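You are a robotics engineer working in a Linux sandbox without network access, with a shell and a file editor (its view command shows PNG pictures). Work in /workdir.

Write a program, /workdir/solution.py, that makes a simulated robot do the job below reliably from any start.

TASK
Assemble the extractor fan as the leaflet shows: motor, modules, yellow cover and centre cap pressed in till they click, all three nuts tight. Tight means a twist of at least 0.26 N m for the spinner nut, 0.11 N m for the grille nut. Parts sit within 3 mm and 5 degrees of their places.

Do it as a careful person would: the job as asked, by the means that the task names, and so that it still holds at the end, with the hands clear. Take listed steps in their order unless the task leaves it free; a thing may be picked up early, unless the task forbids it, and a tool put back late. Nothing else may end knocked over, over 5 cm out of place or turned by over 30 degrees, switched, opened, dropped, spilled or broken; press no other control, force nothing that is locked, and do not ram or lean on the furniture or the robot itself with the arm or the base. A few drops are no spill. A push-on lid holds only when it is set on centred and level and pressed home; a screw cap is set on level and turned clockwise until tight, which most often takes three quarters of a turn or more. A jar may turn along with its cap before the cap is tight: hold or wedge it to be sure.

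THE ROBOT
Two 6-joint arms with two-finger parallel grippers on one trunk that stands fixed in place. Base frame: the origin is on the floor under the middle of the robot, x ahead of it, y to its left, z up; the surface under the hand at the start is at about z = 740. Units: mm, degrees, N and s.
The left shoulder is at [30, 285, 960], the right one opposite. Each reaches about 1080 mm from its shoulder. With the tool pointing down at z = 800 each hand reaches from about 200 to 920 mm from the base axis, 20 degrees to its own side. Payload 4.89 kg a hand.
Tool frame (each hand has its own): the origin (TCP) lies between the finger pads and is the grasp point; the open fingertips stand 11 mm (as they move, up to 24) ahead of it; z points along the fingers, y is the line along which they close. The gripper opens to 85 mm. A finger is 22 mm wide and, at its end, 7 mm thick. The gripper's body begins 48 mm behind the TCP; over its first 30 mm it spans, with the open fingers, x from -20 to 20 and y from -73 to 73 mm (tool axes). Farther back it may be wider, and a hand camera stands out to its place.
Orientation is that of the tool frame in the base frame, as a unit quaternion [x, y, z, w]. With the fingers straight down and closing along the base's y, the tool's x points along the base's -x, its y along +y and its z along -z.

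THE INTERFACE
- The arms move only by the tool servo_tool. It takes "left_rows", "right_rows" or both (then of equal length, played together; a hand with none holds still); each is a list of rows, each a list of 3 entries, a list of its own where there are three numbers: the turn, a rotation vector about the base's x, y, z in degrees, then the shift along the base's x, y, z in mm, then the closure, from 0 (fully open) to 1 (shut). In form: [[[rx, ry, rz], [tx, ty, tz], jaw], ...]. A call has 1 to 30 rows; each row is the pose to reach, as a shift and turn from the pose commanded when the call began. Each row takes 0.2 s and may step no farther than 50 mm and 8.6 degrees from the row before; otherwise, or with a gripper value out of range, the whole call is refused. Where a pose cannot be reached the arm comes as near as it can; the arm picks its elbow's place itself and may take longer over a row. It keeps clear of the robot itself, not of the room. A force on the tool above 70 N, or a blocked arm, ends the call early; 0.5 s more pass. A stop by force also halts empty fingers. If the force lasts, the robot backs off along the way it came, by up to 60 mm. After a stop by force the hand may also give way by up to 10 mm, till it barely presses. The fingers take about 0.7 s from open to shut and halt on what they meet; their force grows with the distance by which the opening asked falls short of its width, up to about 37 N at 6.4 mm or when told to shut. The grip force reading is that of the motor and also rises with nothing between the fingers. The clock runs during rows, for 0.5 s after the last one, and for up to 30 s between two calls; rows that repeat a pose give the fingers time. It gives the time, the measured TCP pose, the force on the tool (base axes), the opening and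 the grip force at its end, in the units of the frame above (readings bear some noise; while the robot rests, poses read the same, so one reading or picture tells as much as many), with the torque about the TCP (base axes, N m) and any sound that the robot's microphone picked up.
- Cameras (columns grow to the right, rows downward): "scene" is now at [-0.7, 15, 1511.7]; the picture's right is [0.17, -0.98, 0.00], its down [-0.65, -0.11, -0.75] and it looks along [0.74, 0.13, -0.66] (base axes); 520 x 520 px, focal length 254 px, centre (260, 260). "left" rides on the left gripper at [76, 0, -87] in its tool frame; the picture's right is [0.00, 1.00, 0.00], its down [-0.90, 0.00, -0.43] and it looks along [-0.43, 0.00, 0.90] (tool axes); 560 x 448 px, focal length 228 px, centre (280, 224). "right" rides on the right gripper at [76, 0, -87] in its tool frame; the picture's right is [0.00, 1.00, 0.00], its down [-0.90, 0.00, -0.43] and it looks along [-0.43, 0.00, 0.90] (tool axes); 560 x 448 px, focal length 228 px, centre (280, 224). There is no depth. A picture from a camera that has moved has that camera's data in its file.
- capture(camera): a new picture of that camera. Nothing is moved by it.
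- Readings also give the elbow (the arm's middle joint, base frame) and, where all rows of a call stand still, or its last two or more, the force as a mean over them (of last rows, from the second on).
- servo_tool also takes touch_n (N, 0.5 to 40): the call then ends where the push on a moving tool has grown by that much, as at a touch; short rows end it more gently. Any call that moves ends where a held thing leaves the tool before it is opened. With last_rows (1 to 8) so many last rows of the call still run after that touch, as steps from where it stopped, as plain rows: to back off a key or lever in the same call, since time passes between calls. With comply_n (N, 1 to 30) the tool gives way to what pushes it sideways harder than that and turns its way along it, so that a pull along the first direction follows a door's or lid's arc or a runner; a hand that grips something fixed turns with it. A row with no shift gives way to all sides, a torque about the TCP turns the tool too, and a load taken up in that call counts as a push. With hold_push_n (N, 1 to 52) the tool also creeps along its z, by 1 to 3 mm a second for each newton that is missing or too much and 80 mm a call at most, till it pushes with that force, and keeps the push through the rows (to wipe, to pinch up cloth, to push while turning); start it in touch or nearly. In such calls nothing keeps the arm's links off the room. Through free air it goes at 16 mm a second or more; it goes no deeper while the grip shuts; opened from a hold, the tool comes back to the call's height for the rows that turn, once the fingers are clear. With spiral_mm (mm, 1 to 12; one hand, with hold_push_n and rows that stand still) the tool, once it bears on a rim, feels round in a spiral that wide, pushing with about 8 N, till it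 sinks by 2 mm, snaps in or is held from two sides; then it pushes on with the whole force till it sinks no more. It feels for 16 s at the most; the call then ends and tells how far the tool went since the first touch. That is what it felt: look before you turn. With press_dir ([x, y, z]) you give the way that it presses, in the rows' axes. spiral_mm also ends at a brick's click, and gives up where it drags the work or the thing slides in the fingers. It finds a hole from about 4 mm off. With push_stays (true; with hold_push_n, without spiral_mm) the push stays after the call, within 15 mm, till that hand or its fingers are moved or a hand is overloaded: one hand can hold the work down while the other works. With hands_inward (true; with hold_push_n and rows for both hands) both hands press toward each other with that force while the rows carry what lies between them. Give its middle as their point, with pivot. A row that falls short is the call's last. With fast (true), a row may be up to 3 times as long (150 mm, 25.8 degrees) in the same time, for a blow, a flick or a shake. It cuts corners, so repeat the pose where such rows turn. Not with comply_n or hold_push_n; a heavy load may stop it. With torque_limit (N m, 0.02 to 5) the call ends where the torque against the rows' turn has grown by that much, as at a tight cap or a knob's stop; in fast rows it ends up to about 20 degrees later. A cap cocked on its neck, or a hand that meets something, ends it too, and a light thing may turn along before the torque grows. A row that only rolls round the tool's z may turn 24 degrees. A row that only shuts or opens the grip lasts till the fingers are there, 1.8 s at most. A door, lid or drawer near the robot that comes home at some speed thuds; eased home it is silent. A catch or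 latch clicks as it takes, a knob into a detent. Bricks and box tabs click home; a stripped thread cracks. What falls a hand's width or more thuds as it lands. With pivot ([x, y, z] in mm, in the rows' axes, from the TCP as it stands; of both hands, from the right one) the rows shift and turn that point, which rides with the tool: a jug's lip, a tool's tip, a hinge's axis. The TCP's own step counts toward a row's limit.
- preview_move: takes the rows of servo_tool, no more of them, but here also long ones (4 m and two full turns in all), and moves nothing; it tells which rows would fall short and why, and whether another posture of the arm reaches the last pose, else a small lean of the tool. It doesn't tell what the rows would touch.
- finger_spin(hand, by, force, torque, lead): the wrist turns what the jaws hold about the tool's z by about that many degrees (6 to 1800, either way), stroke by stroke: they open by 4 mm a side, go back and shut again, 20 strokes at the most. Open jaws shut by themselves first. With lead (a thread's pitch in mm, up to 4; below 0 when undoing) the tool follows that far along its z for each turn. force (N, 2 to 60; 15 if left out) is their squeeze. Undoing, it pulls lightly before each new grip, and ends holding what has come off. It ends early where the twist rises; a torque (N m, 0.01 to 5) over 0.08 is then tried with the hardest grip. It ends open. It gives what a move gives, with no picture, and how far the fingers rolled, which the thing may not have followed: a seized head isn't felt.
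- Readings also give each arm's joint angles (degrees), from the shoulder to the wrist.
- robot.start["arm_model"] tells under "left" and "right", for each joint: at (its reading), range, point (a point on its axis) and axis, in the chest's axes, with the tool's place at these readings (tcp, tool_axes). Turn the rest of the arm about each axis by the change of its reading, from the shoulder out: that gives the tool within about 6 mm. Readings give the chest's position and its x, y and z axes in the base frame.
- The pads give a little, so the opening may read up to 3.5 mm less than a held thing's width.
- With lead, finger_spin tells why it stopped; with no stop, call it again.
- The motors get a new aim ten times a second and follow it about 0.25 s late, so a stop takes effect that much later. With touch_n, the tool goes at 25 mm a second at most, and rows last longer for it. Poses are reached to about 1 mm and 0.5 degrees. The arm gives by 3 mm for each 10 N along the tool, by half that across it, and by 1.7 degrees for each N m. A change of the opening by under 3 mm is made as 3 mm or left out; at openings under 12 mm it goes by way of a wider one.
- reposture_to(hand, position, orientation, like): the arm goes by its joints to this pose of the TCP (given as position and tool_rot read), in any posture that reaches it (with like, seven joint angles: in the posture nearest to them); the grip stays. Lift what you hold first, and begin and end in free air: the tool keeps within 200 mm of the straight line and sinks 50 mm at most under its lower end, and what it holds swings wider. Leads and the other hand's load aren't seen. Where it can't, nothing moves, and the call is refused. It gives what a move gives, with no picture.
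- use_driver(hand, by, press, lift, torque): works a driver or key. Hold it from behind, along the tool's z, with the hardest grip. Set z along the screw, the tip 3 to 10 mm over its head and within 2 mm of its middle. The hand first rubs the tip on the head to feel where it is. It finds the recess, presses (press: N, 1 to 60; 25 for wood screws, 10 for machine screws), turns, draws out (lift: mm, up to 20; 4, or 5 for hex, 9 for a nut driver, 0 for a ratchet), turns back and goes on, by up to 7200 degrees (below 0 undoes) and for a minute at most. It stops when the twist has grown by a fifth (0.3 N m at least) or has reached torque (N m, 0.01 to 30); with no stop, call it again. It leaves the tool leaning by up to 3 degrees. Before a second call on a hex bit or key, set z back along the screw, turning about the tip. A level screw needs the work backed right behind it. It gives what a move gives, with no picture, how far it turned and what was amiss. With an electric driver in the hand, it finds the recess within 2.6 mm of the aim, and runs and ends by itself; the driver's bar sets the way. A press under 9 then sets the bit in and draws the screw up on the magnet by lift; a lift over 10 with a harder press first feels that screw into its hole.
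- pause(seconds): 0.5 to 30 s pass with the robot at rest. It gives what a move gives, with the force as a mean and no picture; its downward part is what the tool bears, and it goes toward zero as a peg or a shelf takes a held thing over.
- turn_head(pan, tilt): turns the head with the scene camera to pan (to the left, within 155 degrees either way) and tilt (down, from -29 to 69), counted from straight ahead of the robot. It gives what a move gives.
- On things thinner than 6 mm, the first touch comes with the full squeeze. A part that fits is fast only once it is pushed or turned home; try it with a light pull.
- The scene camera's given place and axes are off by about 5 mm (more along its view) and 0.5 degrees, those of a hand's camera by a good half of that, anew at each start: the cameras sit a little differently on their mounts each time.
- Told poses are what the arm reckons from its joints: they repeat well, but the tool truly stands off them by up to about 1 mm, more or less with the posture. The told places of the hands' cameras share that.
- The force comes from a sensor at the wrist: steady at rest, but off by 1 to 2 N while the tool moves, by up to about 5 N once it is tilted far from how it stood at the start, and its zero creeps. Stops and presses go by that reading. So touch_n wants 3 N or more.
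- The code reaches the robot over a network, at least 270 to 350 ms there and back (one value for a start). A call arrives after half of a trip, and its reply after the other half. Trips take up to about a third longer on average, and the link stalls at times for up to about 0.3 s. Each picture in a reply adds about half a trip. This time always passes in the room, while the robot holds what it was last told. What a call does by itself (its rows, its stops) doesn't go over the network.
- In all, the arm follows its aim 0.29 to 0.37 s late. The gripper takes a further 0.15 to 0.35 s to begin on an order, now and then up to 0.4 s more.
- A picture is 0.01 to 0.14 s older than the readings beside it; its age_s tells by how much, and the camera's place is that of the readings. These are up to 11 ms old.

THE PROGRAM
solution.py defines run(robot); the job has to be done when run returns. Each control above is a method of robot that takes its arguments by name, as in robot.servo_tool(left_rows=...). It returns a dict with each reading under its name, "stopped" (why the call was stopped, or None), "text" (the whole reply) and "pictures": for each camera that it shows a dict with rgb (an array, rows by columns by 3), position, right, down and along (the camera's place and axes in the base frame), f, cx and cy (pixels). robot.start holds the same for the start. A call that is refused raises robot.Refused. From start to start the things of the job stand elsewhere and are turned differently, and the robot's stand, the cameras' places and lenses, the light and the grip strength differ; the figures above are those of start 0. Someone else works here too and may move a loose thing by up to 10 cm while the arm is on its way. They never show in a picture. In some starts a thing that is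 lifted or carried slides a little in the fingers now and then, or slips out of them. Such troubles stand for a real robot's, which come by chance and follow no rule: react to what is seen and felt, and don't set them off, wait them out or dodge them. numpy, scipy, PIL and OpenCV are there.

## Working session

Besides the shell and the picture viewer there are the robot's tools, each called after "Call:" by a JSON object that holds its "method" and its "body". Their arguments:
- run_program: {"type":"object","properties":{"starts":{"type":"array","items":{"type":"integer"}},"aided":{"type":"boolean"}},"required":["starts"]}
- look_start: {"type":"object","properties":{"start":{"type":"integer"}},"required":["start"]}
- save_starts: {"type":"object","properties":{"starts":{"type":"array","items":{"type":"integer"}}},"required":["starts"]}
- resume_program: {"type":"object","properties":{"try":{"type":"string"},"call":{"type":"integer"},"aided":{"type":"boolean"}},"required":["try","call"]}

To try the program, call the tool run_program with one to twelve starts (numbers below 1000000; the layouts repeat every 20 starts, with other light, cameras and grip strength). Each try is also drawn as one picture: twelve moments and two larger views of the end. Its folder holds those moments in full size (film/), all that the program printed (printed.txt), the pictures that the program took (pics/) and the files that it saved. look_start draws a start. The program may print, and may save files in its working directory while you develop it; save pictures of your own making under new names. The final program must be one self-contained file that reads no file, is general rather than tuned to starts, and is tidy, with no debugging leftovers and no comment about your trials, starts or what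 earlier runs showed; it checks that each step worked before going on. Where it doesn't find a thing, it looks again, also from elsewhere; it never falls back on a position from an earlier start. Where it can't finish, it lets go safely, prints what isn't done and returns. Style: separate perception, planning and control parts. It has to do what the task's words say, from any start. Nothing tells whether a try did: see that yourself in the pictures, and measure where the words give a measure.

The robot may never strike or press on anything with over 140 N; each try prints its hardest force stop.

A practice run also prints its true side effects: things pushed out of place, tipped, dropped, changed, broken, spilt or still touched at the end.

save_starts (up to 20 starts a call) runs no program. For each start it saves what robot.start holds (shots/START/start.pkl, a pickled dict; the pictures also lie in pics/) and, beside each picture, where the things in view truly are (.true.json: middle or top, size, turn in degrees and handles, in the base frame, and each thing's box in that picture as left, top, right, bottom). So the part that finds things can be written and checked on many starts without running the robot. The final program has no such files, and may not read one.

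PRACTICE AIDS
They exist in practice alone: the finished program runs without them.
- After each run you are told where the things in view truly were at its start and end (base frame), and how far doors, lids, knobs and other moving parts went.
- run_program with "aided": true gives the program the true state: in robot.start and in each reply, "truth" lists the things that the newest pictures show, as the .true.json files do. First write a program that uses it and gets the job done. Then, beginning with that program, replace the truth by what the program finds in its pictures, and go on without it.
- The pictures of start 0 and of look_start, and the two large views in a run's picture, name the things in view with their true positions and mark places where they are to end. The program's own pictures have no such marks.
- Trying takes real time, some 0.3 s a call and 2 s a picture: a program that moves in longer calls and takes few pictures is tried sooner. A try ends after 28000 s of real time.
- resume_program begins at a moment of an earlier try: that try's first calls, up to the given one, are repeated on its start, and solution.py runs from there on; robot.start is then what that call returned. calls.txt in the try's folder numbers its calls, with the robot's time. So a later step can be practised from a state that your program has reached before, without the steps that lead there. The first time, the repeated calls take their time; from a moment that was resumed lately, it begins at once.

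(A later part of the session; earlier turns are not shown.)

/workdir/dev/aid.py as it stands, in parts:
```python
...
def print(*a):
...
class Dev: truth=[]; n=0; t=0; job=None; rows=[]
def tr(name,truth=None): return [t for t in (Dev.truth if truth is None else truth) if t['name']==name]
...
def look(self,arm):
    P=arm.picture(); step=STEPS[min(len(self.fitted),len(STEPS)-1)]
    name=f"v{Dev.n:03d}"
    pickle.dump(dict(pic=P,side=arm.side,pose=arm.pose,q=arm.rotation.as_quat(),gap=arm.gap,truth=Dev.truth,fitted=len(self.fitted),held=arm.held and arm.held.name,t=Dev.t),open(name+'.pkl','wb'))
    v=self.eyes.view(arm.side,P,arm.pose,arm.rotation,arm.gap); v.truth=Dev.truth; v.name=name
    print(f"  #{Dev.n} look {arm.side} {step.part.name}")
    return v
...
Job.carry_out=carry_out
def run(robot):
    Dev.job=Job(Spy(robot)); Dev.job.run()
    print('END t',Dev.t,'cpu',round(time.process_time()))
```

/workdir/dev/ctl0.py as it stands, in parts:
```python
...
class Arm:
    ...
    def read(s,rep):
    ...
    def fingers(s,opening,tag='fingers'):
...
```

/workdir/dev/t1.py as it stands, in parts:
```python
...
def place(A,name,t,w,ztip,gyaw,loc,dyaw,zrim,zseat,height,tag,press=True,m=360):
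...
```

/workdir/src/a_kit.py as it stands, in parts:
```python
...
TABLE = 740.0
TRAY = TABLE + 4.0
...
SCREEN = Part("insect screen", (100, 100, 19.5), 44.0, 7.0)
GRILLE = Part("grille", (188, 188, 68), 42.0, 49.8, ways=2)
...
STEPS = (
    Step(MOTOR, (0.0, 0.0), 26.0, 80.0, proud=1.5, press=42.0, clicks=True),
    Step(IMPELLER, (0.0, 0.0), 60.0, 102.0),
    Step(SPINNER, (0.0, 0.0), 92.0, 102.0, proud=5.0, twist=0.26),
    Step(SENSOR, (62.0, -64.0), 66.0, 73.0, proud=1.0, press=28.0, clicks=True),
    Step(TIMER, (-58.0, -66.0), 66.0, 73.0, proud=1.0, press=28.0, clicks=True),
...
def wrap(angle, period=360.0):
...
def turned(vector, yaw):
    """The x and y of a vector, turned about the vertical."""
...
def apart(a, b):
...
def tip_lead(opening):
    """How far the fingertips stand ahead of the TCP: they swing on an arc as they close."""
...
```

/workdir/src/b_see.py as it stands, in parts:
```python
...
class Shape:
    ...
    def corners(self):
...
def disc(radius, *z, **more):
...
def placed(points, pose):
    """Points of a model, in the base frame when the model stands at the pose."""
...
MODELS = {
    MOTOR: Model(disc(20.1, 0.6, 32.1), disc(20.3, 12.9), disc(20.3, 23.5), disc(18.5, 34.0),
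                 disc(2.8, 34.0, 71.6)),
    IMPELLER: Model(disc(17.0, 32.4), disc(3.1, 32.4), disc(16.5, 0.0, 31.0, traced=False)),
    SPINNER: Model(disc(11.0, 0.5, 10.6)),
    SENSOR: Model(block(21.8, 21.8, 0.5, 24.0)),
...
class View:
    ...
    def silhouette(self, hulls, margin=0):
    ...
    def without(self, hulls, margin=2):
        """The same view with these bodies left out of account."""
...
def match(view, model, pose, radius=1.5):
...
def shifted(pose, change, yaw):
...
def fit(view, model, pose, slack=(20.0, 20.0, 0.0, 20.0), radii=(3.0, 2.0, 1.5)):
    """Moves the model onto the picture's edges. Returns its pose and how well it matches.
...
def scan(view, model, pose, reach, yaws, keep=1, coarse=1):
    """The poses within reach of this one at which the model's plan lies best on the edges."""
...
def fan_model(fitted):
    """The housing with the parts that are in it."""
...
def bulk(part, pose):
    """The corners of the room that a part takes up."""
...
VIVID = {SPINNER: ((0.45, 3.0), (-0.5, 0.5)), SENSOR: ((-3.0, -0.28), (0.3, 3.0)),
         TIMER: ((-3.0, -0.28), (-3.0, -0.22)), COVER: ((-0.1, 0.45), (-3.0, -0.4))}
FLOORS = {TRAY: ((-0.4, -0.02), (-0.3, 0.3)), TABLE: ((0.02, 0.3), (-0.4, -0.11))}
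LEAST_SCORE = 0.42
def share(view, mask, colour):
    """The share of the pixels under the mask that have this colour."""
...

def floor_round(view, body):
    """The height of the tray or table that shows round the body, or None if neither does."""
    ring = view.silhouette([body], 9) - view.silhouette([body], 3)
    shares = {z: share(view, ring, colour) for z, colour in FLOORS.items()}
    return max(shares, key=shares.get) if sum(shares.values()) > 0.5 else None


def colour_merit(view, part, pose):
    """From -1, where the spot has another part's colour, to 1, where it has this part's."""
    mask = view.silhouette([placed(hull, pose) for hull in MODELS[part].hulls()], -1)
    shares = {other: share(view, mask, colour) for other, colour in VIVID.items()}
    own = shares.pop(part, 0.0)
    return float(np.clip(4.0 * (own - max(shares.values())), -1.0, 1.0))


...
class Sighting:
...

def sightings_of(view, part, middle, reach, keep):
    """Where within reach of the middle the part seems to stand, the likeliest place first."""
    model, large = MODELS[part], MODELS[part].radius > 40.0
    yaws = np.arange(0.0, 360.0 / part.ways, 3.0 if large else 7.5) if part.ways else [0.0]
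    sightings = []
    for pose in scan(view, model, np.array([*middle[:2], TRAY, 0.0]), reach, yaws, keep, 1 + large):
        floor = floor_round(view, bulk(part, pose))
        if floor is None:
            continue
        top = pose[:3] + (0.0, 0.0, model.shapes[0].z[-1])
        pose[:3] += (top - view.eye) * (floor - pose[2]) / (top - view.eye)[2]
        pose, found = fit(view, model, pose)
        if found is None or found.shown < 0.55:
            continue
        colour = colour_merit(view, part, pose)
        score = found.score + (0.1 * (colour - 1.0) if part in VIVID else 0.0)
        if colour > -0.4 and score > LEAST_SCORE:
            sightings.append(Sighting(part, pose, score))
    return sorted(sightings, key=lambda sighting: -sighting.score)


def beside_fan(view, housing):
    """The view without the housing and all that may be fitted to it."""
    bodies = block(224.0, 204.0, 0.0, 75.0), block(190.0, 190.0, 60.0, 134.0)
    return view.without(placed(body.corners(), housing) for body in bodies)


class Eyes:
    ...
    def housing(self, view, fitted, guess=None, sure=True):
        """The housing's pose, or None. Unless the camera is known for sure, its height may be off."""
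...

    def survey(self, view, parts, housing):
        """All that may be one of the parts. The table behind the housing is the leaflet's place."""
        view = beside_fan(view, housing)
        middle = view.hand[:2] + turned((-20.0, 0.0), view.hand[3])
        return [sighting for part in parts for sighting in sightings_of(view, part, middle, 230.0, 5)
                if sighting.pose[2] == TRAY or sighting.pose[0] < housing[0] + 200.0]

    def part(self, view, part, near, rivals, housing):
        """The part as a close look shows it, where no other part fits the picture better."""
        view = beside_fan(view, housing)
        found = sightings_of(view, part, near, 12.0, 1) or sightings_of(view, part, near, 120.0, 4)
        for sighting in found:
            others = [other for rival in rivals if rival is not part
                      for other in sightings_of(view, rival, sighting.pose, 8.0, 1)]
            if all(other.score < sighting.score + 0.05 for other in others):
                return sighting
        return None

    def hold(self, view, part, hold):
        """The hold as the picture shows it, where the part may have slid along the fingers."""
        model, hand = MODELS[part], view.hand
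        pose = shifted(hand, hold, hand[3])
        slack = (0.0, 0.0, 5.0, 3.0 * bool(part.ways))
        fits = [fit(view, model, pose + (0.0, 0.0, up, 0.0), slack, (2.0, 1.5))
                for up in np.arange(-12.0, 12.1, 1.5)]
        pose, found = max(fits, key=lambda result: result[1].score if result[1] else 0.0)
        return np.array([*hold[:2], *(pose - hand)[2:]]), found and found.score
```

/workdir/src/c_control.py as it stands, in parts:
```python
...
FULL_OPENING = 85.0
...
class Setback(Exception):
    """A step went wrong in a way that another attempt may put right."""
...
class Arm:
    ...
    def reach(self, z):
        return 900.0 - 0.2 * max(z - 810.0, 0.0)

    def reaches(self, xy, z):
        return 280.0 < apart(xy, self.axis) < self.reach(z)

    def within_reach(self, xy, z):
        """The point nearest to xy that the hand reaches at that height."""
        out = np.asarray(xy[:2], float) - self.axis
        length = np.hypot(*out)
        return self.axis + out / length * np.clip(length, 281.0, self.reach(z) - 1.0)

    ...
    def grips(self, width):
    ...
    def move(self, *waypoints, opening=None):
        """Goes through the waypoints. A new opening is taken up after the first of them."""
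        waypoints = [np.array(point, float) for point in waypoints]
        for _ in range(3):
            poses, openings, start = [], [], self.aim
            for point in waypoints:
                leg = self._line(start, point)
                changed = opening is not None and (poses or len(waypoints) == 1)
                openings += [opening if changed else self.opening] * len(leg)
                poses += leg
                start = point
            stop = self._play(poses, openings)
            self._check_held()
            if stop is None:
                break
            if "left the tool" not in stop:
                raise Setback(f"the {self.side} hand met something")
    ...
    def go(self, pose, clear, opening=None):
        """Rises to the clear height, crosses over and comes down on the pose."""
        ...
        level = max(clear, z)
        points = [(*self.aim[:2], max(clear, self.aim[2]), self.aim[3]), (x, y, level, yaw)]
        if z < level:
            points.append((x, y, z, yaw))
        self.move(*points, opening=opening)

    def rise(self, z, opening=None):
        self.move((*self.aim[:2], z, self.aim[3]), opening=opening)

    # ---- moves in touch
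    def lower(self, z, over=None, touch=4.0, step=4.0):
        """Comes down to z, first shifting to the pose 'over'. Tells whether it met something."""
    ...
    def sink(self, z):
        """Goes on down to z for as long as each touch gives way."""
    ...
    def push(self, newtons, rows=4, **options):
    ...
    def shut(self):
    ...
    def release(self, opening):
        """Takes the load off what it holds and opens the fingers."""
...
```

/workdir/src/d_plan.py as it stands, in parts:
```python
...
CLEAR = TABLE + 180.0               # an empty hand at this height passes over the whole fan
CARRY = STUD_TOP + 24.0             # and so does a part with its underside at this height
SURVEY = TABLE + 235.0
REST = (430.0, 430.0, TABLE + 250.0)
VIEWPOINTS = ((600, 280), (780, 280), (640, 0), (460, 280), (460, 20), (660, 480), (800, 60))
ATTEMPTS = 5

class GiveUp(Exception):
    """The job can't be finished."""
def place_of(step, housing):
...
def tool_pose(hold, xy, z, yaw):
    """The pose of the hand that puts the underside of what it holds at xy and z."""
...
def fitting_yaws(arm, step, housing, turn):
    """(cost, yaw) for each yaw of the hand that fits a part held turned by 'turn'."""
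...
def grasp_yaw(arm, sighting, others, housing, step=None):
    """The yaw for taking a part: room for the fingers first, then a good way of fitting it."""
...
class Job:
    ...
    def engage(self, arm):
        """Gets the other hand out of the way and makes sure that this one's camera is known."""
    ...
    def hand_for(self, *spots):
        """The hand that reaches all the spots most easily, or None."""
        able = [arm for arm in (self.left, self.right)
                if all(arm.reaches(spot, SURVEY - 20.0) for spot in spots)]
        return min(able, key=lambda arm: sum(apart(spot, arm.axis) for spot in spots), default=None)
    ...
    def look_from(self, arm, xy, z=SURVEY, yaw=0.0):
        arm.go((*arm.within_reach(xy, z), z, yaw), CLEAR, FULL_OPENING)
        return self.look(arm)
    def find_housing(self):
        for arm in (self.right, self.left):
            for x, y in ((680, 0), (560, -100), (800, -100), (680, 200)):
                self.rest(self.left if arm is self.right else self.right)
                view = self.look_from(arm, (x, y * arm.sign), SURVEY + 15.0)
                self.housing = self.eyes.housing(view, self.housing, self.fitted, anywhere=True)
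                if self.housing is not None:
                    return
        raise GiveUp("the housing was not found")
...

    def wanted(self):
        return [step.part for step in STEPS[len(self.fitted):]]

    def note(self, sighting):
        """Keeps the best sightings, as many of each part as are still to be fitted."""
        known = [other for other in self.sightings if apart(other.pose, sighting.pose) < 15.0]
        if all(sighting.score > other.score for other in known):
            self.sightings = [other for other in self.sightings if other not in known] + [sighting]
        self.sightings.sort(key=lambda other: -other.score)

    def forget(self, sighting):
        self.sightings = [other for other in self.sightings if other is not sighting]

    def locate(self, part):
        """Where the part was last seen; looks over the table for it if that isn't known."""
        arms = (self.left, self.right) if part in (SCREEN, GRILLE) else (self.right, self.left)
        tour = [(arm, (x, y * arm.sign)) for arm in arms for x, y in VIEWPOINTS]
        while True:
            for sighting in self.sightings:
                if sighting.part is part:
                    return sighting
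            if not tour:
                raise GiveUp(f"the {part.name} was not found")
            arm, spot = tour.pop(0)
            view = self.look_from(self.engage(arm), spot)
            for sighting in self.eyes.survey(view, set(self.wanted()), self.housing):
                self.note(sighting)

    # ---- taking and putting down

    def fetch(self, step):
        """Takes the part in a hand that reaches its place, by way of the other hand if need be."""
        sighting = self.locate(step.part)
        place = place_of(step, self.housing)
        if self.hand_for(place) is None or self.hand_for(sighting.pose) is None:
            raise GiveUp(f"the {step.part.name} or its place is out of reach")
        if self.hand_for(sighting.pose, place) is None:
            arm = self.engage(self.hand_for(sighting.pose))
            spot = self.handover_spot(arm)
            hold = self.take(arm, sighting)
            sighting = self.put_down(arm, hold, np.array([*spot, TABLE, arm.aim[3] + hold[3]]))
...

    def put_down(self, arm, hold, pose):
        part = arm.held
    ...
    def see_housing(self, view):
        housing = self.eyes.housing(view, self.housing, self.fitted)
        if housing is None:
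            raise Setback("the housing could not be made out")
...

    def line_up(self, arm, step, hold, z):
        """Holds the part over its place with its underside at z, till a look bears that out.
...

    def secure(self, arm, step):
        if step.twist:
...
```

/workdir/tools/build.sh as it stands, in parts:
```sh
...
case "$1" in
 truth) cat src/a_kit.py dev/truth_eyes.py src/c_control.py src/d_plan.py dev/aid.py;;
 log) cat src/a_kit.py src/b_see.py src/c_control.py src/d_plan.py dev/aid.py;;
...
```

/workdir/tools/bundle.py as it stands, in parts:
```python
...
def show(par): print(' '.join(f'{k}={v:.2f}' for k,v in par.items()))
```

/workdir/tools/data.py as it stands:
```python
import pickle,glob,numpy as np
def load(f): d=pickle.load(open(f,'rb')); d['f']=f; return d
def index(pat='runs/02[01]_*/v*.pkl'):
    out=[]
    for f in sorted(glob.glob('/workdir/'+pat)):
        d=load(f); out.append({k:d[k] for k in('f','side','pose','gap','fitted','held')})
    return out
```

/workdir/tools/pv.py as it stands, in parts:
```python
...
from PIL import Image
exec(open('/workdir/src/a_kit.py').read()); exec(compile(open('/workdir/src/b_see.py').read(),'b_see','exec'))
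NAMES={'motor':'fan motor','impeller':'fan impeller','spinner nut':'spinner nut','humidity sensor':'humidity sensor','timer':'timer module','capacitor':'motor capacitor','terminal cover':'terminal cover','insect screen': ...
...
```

View /workdir/tmp/a.png

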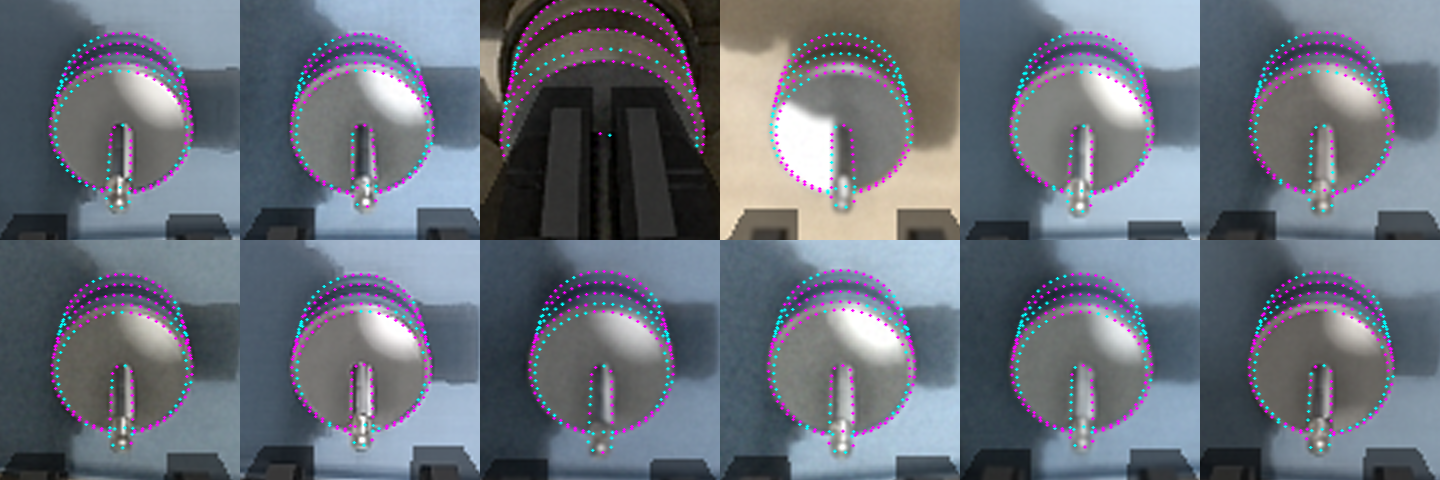

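```bash
cd /workdir && python3 - <<'EOF'
s=open('src/b_see.py').read()
a=s.index('def floor_round'); b=s.index('def colour_merit')
s=s[:a]+'''def floor_shares(view, body):
    """How much of a tray and of the table shows all round the body."""
    ring = view.silhouette([body], 9) - view.silhouette([body], 3)
    return {z: share(view, ring, colour) for z, colour in FLOORS.items()}


'''+s[b:]
a=s.index('def sightings_of'); b=s.index('def beside_fan')
s=s[:a]+'''def examine(view, part, pose):
    """The part as it stands near this pose on a tray or on the table, or None."""
    model, floors = MODELS[part], floor_shares(view, bulk(part, pose))
    if sum(floors.values()) < 0.5:
        return None
    sight = pose[:3] + (0.0, 0.0, model.shapes[0].z[-1]) - view.eye
    fits = [fit(view, model, pose + (*(sight * (z - pose[2]) / sight[2]), 0.0))
            for z in floors if floors[z] > 0.1]
    fits = [(pose, found.score) for pose, found in fits if found and found.shown > 0.55]
    if not fits:
        return None
    pose, score = max(fits, key=lambda one: one[1] + 0.1 * floors[one[0][2]])
    colour = colour_merit(view, part, pose)
    score += 0.15 * (colour - 1.0) if part in VIVID else 0.0
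    return Sighting(part, pose, score) if colour > -0.4 and score > LEAST_SCORE else None


def sightings_of(view, part, middle, reach, keep):
    """Where within reach of the middle the part seems to stand, the likeliest place first."""
    model, large = MODELS[part], MODELS[part].radius > 40.0
    yaws = np.arange(0.0, 360.0 / part.ways, 3.0 if large else 7.5) if part.ways else [0.0]
    poses = scan(view, model, np.array([*middle[:2], TRAY, 0.0]), reach, yaws, keep, 1 + large)
    sightings = filter(None, (examine(view, part, pose) for pose in poses))
    return sorted(sightings, key=lambda sighting: -sighting.score)


def outdone(sighting, others):
    """Whether one of the others tells better what stands at that spot."""
    radius = MODELS[sighting.part].radius
    return any(other.score > sighting.score + (0.0 if other.part is sighting.part else 0.14)
               and MODELS[other.part].radius > 0.8 * radius
               and apart(other.pose, sighting.pose) < max(other.part.size[:2]) / 2 + 5.0
               for other in others)


'''+s[b:]
a=s.index('    def survey(self'); b=s.index('    def hold(self')
s=s[:a]+'''    def survey(self, view, parts, housing):
        """All that may be one of the parts. The table behind the housing is the leaflet's place."""
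        view = beside_fan(view, housing)
        middle = view.hand[:2] + turned((-20.0, 0.0), view.hand[3])
        found = [sighting for part in parts for sighting in sightings_of(view, part, middle, 230.0, 5)
                 if sighting.pose[2] == TRAY or sighting.pose[0] < housing[0] + 200.0]
        return [sighting for sighting in found if not outdone(sighting, found)]

    def part(self, view, part, near, rivals, housing):
        """The part as a close look shows it, where no other part fits the picture better."""
        view = beside_fan(view, housing)
        found = sightings_of(view, part, near, 120.0, 4)
        for sighting in sorted(found, key=lambda one: apart(one.pose, near) / 1000.0 - one.score):
            if not outdone(sighting, [other for rival in rivals if rival is not part
                                      for other in sightings_of(view, rival, sighting.pose, 8.0, 1)]):
                return sighting
        return None

'''+s[b:]
open('src/b_see.py','w').write(s)
EOF
for m in S C; do (./py tmp/ev.py 0 $m & ./py tmp/ev.py 1 $m; wait); ./py tmp/evs.py $m; done
```

```text
motor 10 [0.6, 0.6, 0.69] err [1.01 1.78] false 0 [] dt 8.1
impeller 18 [0.74, 0.83, 0.91] err [1.36 2.57] false 2 [(0.49, '020_start20/v013.pkl'), (0.42, 'r module')] dt 8.1
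spinner nut 15 [0.76, 0.86, 0.88] err [0.95 2.23] false 2 [(0.62, 'apacitor'), (0.5, 'apacitor')] dt 8.1
humidity sensor 24 [0.6, 0.7, 0.79] err [0.93 2.44] false 0 [] dt 8.1
timer 27 [0.8, 0.83, 0.87] err [1.1  2.64] false 0 [] dt 8.1
capacitor 16 [0.49, 0.61, 0.75] err [1.02 2.29] false 0 [] dt 8.1
terminal cover 26 [0.62, 0.76, 0.87] err [1.12 2.36] false 3 [(0.46, '021_start30/v003.pkl'), (0.46, '020_start20/v013.pkl'), (0.44, '021_start24/v013.pkl')] dt 8.1
grille nut 42 [0.64, 0.73, 0.79] err [1.07 2.8 ] false 4 [(0.5, 'apacitor'), (0.47, 'apacitor'), (0.42, '020_start20/v204.pkl'), (0.42, '020_start20/v219.pkl')] dt 8.1
centre cap 26 [0.72, 0.82, 0.9] err [1.   2.71] false 10 [(0.71, 'an motor'), (0.71, 'an motor'), (0.67, 'an motor'), (0.67, 'an motor')] dt 8.1
none 021_start24/v217.pkl centre cap [array([ 782., -154.,  744.,  -96.])] None
none 021_start30/v113.pkl capacitor [array([ 674., -439.,  744.,  -89.])] None
motor 16 [0.55, 0.57, 0.64] mean [0.14 0.04 0.   0.  ] std [0.52 0.6  0.   0.  ] max [1.23 1.31 0.   0.  ] (0.07, 'centre cap') dt 2.1
impeller 17 [0.6, 0.72, 0.84] mean [ 0.21 -1.38  0.    0.  ] std [0.54 0.49 0.   0.  ] max [1.14 2.36 0.   0.  ] (-0.38, 'centre cap') dt 2.2
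spinner nut 16 [0.77, 0.79, 0.84] mean [0.25 0.01 0.   0.  ] std [0.36 0.45 0.   0.  ] max [1.04 0.89 0.   0.  ] (-0.77, '') dt 2.1
humidity sensor 18 [0.65, 0.69, 0.73] mean [ 0.12 -0.24  0.    0.36] std [0.86 1.54 0.   0.77] max [2.76 6.29 0.   1.47] (-0.65, '') dt 2.2
timer 18 [0.73, 0.76, 0.8] mean [ 0.   -0.2   0.    0.06] std [0.48 0.47 0.   0.39] max [1.11 1.42 0.   0.76] (-0.73, '') dt 2.5
capacitor 16 [0.71, 0.79, 0.84] mean [-0.02  0.17  0.    0.  ] std [0.58 0.4  0.   0.  ] max [1.35 0.81 0.   0.  ] (-0.23, 'grille nut') dt 1.7
terminal cover 18 [0.73, 0.85, 0.91] mean [0.38 0.7  0.   0.07] std [1.15 2.53 0.   0.39] max [ 4.71 10.96  0.    0.73] (-0.73, '') dt 2.4
insect screen 15 [0.52, 0.54, 0.6] mean [-0.29  0.16  0.    0.  ] std [0.52 0.4  0.   0.  ] max [1.26 0.74 0.   0.  ] (0.2, 'centre cap') dt 2.0
grille 15 [0.68, 0.75, 0.8] mean [-0.02  0.04  0.   -0.02] std [0.37 0.39 0.   0.27] max [0.72 0.84 0.   0.63] (-0.68, '') dt 2.6
grille nut 31 [0.64, 0.74, 0.8] mean [-0.    0.14  0.    0.  ] std [0.55 0.39 0.   0.  ] max [1.36 1.05 0.   0.  ] (-0.64, '') dt 0.7
centre cap 14 [0.73, 0.8, 0.84] mean [ 0.07 -0.02  0.    0.  ] std [0.42 0.45 0.   0.  ] max [0.77 0.82 0.   0.  ] (-0.24, 'impeller') dt 0.6
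```

```bash
cd /workdir && cat > tmp/t17.py <<'EOF'
from pv import *
import json
for n in range(20):
    T={}
    for f in glob.glob(f'shots/{n}/pics/*.true.json'):
        J=json.load(open(f)); J=J if isinstance(J,list) else J.get('things',J)
        for t in J:
            if 'centre' in t: T[t['name'],round(t['centre'][0]),round(t['centre'][1])]=t
    H=[t for k,t in T.items() if k[0]=='fan housing'][0]; h=np.array([*H['centre'][:2],740,H['yaw']])
    D=lambda p:(round(apart(p,(60,420))),round(apart(p,(60,-420))))
    far=max([(min(D(h[:2]+turned(s.place,h[3]))),s.part.name) for s in STEPS])
    P=[(min(D(t['centre'])),k[0]) for k,t in T.items() if k[0] in NAMES.values()]
    rel=np.array([np.array(t['centre'][:2])-h[:2] for k,t in T.items() if k[0] in NAMES.values() and k[0] not in('front grille','insect screen')])
    rel2=[(np.array(t['centre'][:2])-h[:2]).astype(int).tolist() for k,t in sorted(T.items()) if k[0] in('front grille','insect screen')]
    print(n,h[[0,1,3]],far,max(P),'blue',rel.min(0).astype(int),rel.max(0).astype(int),rel2)
EOF
./py tmp/t17.py
```

```text
0 [581. 124. -38.] (672, 'grille nut') (731, 'fan impeller') blue [ -41 -414] [ 166 -231] [[140, 334], [-25, 329]]
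1 [669.  61.   9.] (796, 'humidity sensor') (810, 'fan impeller') blue [ -29 -391] [ 178 -208] [[179, 340], [17, 368]]
2 [650.  84.  65.] (751, 'timer') (750, 'fan impeller') blue [ -70 -443] [ 130 -255] [[125, 286], [-40, 286]]
3 [580.  50. -24.] (710, 'grille nut') (679, 'fan impeller') blue [ -60 -447] [ 140 -260] [[145, 270], [-20, 270]]
4 [622. 154. 168.] (693, 'grille nut') (776, 'fan impeller') blue [ -50 -432] [ 153 -242] [[150, 274], [-15, 275]]
5 [711. 104. -90.] (809, 'capacitor') (809, 'fan impeller') blue [ -63 -460] [ 137 -275] [[114, 266], [-51, 266]]
6 [647.  76. 146.] (753, 'grille nut') (757, 'fan impeller') blue [ -64 -420] [ 136 -233] [[130, 323], [-32, 352]]
7 [643. -47.  14.] (762, 'grille nut') (682, 'front grille') blue [-107 -407] [  93 -221] [[82, 317], [-83, 317]]
8 [ 518.   44. -154.] (675, 'terminal cover') (649, 'fan impeller') blue [ -28 -429] [ 172 -244] [[157, 276], [-8, 276]]
9 [ 562.  131. -120.] (651, 'terminal cover') (665, 'fan impeller') blue [ -85 -453] [ 131 -266] [[113, 289], [-52, 289]]
10 [619.  -7. -74.] (738, 'capacitor') (682, 'fan motor') blue [ -86 -418] [ 123 -234] [[101, 287], [-64, 298]]
11 [774. 136.  94.] (853, 'timer') (857, 'fan impeller') blue [ -89 -449] [ 115 -266] [[101, 304], [-64, 303]]
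12 [541.  37. -52.] (692, 'capacitor') (633, 'fan impeller') blue [ -74 -428] [ 126 -240] [[132, 309], [-33, 307]]
13 [558. 108. 163.] (658, 'grille nut') (723, 'fan impeller') blue [ -27 -409] [ 173 -222] [[167, 312], [2, 312]]
14 [669. 118. 107.] (768, 'timer') (778, 'fan impeller') blue [ -79 -403] [ 121 -218] [[139, 328], [-23, 357]]
15 [723. -13.  35.] (846, 'humidity sensor') (830, 'fan motor') blue [ -38 -444] [ 167 -260] [[152, 283], [-13, 283]]
16 [ 776.   -7. -170.] (890, 'grille nut') (845, 'front grille') blue [ -88 -393] [ 112 -206] [[126, 360], [-38, 377]]
17 [578.  83.  42.] (697, 'humidity sensor') (658, 'fan impeller') blue [-103 -410] [ 107 -225] [[97, 287], [-68, 287]]
18 [675.  55.  75.] (776, 'timer') (758, 'front grille') blue [ -88 -416] [ 120 -232] [[143, 346], [-20, 370]]
19 [784.  69. 117.] (891, 'timer') (855, 'fan impeller') blue [ -94 -404] [ 106 -219] [[91, 301], [-74, 301]]
```

```bash
cd /workdir && python3 - <<'EOF'
def sub(path,pairs):
    s=open(path).read()
    for a,b in pairs:
        assert s.count(a)==1,(path,a,s.count(a))
        s=s.replace(a,b)
    open(path,'w').write(s)
def between(path,a,b,new):
    s=open(path).read(); i=s.index(a); j=s.index(b,i) if b else len(s); open(path,'w').write(s[:i]+new+s[j:])
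between('src/b_see.py','    def hold(self',None,'''    def hold(self, view, part, hold, axis=2):
        """The hold as the picture shows it, where the part may be off along one axis, or None."""
        model, hand, way = MODELS[part], view.hand, np.eye(4)[axis]
        slack = 5.0 * way + (0.0, 0.0, 0.0, 3.0 * bool(part.ways))
        fits = [fit(view, model, shifted(hand, hold + off * way, hand[3]), slack, (2.0, 1.5))
                for off in np.arange(-12.0, 12.1, 1.5)]
        pose, found = max(fits, key=lambda result: result[1].score if result[1] else 0.0)
        if found is None or found.score < 0.3:
            return None
        return np.array([*turned(pose - hand, -hand[3]), *(pose - hand)[2:]])

    def bare(self, view, spot, radius):
        """Whether the view shows nothing but the table there."""
        mask = view.silhouette([placed(disc(radius, 0.0).corners(), np.array([*spot, TABLE, 0.0]))])
        return (mask & view.clear).sum() > 0.7 * mask.sum() and share(view, mask, FLOORS[TABLE]) > 0.9


''')
sub('src/c_control.py',[
("        return 900.0 - 0.2 * max(z - 810.0, 0.0)\n","        return math.sqrt(928.0 ** 2 - (z - 702.0) ** 2) - 5.0\n"),
('''        points = [(*self.aim[:2], max(clear, self.aim[2]), self.aim[3]), (x, y, level, yaw)]
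        if z < level:
            points.append((x, y, z, yaw))
        self.move(*points, opening=opening)

    def rise(self, z, opening=None):
        self.move((*self.aim[:2], z, self.aim[3]), opening=opening)
''','''        points = [(*self.aim[:2], max(clear, self.aim[2]), self.aim[3]), (x, y, level, yaw)]
        if z < level:
            points.append((x, y, z, yaw))
        self.move(*points, opening=opening)

    def rise(self, z, opening=None):
        self.move((*self.aim[:2], z, self.aim[3]), opening=opening)
'''),
("        waypoints = [np.array(point, float) for point in waypoints]\n","        waypoints = [np.array([*self.within_reach(point, point[2]), *point[2:]]) for point in waypoints]\n"),
("np.clip(length, 281.0, self.reach(z) - 1.0)","np.clip(length, 280.0, self.reach(z))"),
("        return 280.0 < apart(xy, self.axis) < self.reach(z)","        return 280.0 <= apart(xy, self.axis) <= self.reach(z)"),
])
P='src/d_plan.py'
sub(P,[
("VIEWPOINTS = ((600, 280), (780, 280), (640, 0), (460, 280), (460, 20), (660, 480), (800, 60))\n",
 "# Where to look for parts: how far beyond the housing, how far to the hand's own side, and the yaw.\nVIEWPOINTS = ((70, 330, 0), (-40, 330, 30), (70, 210, -30), (70, 450, 30), (-170, 250, 0),\n              (-170, 0, 0), (-170, 450, 0), (30, 0, 0))\n"),
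("all(arm.reaches(spot, SURVEY - 20.0) for spot in spots)","all(arm.reaches(spot, CLEAR - 30.0) for spot in spots)"),
("        arm.go((*arm.within_reach(xy, z), z, yaw), CLEAR, FULL_OPENING)","        arm.go((*xy[:2], z, yaw), CLEAR, FULL_OPENING)"),
("((680, 0), (560, -100), (800, -100), (680, 200))","((670, -30), (540, -100), (700, -160), (640, 150))"),
("self.eyes.housing(view, self.housing, self.fitted, anywhere=True)\n                if self.housing is not None:\n                    return",
 "self.eyes.housing(view, self.fitted, self.housing, sure=False)\n                if housing is not None:\n                    self.housing = housing\n                    return"),
("                self.housing = self.eyes.housing(view, self.fitted, self.housing, sure=False)","                housing = self.eyes.housing(view, self.fitted, self.housing, sure=False)"),
("        housing = self.eyes.housing(view, self.housing, self.fitted)\n","        housing = self.eyes.housing(view, self.fitted, self.housing)\n"),
])
between(P,'    def wanted(self)','    def put_down(','''    def wanted(self):
        return {step.part for step in STEPS[len(self.fitted):]}

    def note(self, sighting):
        """Keeps the newest sighting of a part at a spot, and the likeliest sightings first."""
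        self.sightings = [other for other in self.sightings if other.part is not sighting.part
                          or apart(other.pose, sighting.pose) > 15.0] + [sighting]
        self.sightings.sort(key=lambda other: -other.score)

    def forget(self, spot, part=None):
        """Drops the sightings at the spot: those of one part, or all."""
        self.sightings = [other for other in self.sightings if part not in (None, other.part)
                          or apart(other.pose, spot) > 15.0]

    def search(self, part):
        """Yields where the part has been seen, and looks over the table when that runs out."""
        arms = (self.left, self.right) if part in (SCREEN, GRILLE) else (self.right, self.left)
        tour = [(arm, viewpoint) for arm in arms for viewpoint in VIEWPOINTS]
        for _ in range(40):
            sighting = next((one for one in self.sightings if one.part is part), None)
            if sighting is not None:
                yield sighting
            elif tour:
                arm, (ahead, aside, yaw) = tour.pop(0)
                self.engage(arm)
                view = self.look_from(arm, self.housing[:2] + (ahead, aside * arm.sign), yaw=yaw)
                for sighting in self.eyes.survey(view, self.wanted(), self.housing):
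                    self.note(sighting)

    # ---- taking and putting down

    def fetch(self, step):
        """Takes the part in a hand that reaches its place, by way of the other hand if need be."""
        for sighting in self.search(step.part):
            place = place_of(step, self.housing)
            if self.hand_for(place) is None:
                raise GiveUp(f"the place of the {step.part.name} is out of reach")
            direct = self.hand_for(sighting.pose, place)
            arm = direct or self.hand_for(sighting.pose)
            if arm is None:
                self.forget(sighting.pose)
                continue
            self.engage(arm)
            spot = None if direct else self.handover_spot(arm)
            if step.part is GRILLE:
                self.see_housing(self.look_from(arm, self.housing, CLEAR + 20.0))
            hold = self.take(arm, sighting, step if direct else None)
            if hold is not None and direct:
                return arm, hold
            if hold is not None:
                self.put_down(arm, hold, np.array([*spot, TABLE, arm.aim[3] + hold[3]]))
        raise GiveUp(f"the {step.part.name} was not found")

    def handover_spot(self, arm):
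        """A bare spot of the table in front of the housing that both hands reach."""
        if self.handover is None:
            spots = [self.housing[:2] + (-back, side) for back in (240, 300) for side in (0, -60, 60)]
            spots = [spot for spot in spots
                     if self.left.reaches(spot, SURVEY) and self.right.reaches(spot, SURVEY)]
            view = self.look_from(arm, self.housing[:2] + (-230, 0))
            self.handover = next((spot for spot in spots if self.eyes.bare(view, spot, 50.0)), None)
        if self.handover is None:
            raise GiveUp("there is no room to pass a part from hand to hand")
        return self.handover

    def approach(self, arm, sighting, step):
        """Hovers over the part till a look shows it right below. Returns that sighting, or None."""
        part = sighting.part
        opening = part.width + 16.0
        for _ in range(4):
            others = [other for other in self.sightings if apart(other.pose, sighting.pose) > 15.0]
            yaw = grasp_yaw(arm, sighting, others, self.housing, step)
            z = sighting.pose[2] + part.size[2] + 24.0 + tip_lead(opening)
            low = apart(arm.aim, sighting.pose) < 20.0
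            arm.go((*sighting.pose[:2], z, yaw), z if low else CLEAR, opening)
            seen = self.eyes.part(self.look(arm), part, sighting.pose, self.wanted(), self.housing)
            self.forget(sighting.pose, part)
            if seen is None:
                return None
            self.note(seen)
            if part.ways:
                seen.pose[3] = sighting.pose[3] + wrap(seen.pose[3] - sighting.pose[3], 360.0 / part.ways)
            turn = seen.pose[3] - sighting.pose[3] if part.ways else 0.0
            if apart(seen.pose, sighting.pose) < 7.0 and abs(turn) < 10.0:
                return seen, np.array([*seen.pose[:2], z, yaw + turn])
            if not arm.reaches(seen.pose, CLEAR - 30.0):
                return None
            sighting = seen
        return None

    def take(self, arm, sighting, step=None):
        """Takes the part. Returns the hold, which is its pose in the hand, or None if it is gone."""
        part, found = sighting.part, self.approach(arm, sighting, step)
        if found is None:
            return None
        pose, over = found[0].pose, found[1]
        grip_z = pose[2] + part.grip + tip_lead(part.width)
        arm.lower(grip_z, over=over, touch=5.0, step=5.0)
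        if arm.pose[2] > grip_z + 2.5:
            raise Setback("the fingers came down on something")
        arm.shut()
        along, turn = turned(pose - arm.pose, -arm.pose[3])[0], wrap(pose[3] - arm.pose[3])
        hold = np.array([along, 0.0, pose[2] - arm.pose[2], 90.0 * round(turn / 90) if part.sides else turn])
        seen = self.eyes.hold(self.look(arm), part, hold, axis=0) if arm.grips(part.width) else None
        if seen is None or abs(seen[0] - hold[0]) > 1.8 or abs(seen[3] - hold[3]) > 2.5:
            arm.release(part.width + 16.0)
            raise Setback("the fingers did not close on its middle")
        arm.held = part
        self.forget(pose)
        self.taken_from = hold, pose
        return hold

''')
between(P,'    def line_up(','    def secure(','''    def see_hold(self, view, part, hold):
        """The hold, put right if the view shows that the part has slid in the fingers."""
        seen = self.eyes.hold(view, part, hold)
        return hold if seen is None else np.where(np.abs(seen - hold) > 1.5, seen, hold)

    def line_up(self, arm, step, hold, z, near=5.0):
        """Holds the part over its place with its underside at z, till a look bears that out.

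        Returns the hold as now seen and the pose of the hand that is right for it.
        """
        def pose_for():
            yaw = min(fitting_yaws(arm, step, self.housing, hold[3]))[1]
            if not step.part.ways and apart(arm.aim, place_of(step, self.housing)) < 10.0:
                yaw = arm.aim[3]
            return tool_pose(hold, place_of(step, self.housing), z, yaw)

        for _ in range(4):
            pose = pose_for()
            if not arm.reaches(pose, pose[2] - 60.0):
                raise Setback("its place is out of this hand's reach")
            close = apart(arm.aim, pose) < 5.0 and abs(arm.aim[3] - pose[3]) < 5.0
            arm.go(pose, pose[2] if close else CARRY - hold[2])
            view = self.look(arm)
            hold = self.see_hold(view, step.part, hold)
            if step.part is not GRILLE:
                self.see_housing(view.without([bulk(step.part, shifted(arm.pose, hold, arm.pose[3]))]))
            pose = pose_for()
            if apart(pose, arm.aim) < near and abs(pose[3] - arm.aim[3]) < 5.0:
                return hold, pose
        raise Setback("it could not be lined up with its place")

    def insert(self, arm, step, hold):
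        """Lowers the part into its place, until it rests there."""
        hover, rest = TABLE + step.entry + 14.0, TABLE + step.seat + step.proud
        if hover < CARRY - 25.0:
            hold, _ = self.line_up(arm, step, hold, CARRY, near=20.0)
        for attempt in range(3):
            hold, pose = self.line_up(arm, step, hold, hover)
            arm.clicked = False
            arm.lower(rest - hold[2] - 4.0, over=(*pose[:2], arm.aim[2], pose[3]), step=3.0)
            if arm.pose[2] + hold[2] > rest + 1.5:
                arm.sink(rest - hold[2] - 4.0)
            if arm.pose[2] + hold[2] > rest + 1.5:
                arm.push(7.0)
            if arm.pose[2] + hold[2] > rest + 2.5:
                hold = self.see_hold(self.look(arm), step.part, hold)
            if arm.pose[2] + hold[2] > rest + 2.5 and attempt > 0:
                arm.push(9.0, spiral_mm=3.0)
            if arm.pose[2] + hold[2] <= rest + 2.5:
                return
            arm.rise(hover - hold[2])
        raise Setback("it did not go into its place")

''')
# dev logging of perception against the truth
s=open('dev/aid.py').read()
s=s.replace("def run(robot):",'''def _near(name,p,truth):
    T=sorted(tr(name,truth),key=lambda t:apart(t['centre'],p))
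    return (np.array([*T[0]['centre'][:2],T[0]['foot_top_z'][0],T[0]['yaw']],float),T[0]['tilt']) if T else (None,None)
def _fmt(a): return None if a is None else np.round(a,1).tolist()
def _wrapm(name,show):
    f=getattr(Eyes,name)
    def g(self,view,*a,**k):
        t0=time.process_time(); r=f(self,view,*a,**k)
        try: print(f"  EYES {name} {time.process_time()-t0:.1f}s",show(self,view,r,*a,**k))
        except Exception as e: print('  EYES logfail',name,repr(e))
        return r
    setattr(Eyes,name,g)
def _sh(self,view,r,fitted,*a,**k):
    if r is None: return None
    t,_=_near('fan housing',r,view.truth); m=match(view,fan_model(fitted),r)
    return _fmt(r),'err',None if t is None else _fmt([*(r-t)[:2],wrap((r-t)[3])]),round(float(m.score),2)
def _sp(self,view,r,part,*a,**k):
    if r is None: return None
    t,tilt=_near(NAMES[part.name],r.pose,view.truth)
    return _fmt(r.pose),'err',None if t is None else _fmt([*(r.pose-t)[:3],wrap((r.pose-t)[3],360/part.ways) if part.ways else 0]),round(float(r.score),2)
def _sho(self,view,r,part,hold,axis=2):
    t,tilt=_near(NAMES[part.name],view.hand,view.truth)
    return 'axis',axis,'hold',_fmt(hold),'seen-hold',None if r is None else _fmt(r-hold),'true-hold',None if t is None else _fmt([*(np.array([*turned(t-view.hand,-view.hand[3]),t[2]-view.hand[2]])-hold[:3]),tilt])
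_wrapm('housing',_sh); _wrapm('part',_sp); _wrapm('hold',_sho)
_wrapm('survey',lambda self,view,r,*a:[(s.part.name[-5:],*np.round(s.pose).astype(int).tolist(),round(float(s.score),2)) for s in r])
_wrapm('calibrate',lambda self,views,r,*a:(_fmt(r),_fmt(self.mounts[views[0].side][0])))
_wrapm('bare',lambda self,view,r,*a:r)
def run(robot):''')
s=s.replace("t=Dev.t),open(name","t=Dev.t,mount=self.eyes.mounts.get(arm.side) if arm.side in self.calibrated else None),open(name")
open('dev/aid.py','w').write(s)
EOF
tools/build.sh log
```

```text
1330 solution.py
```

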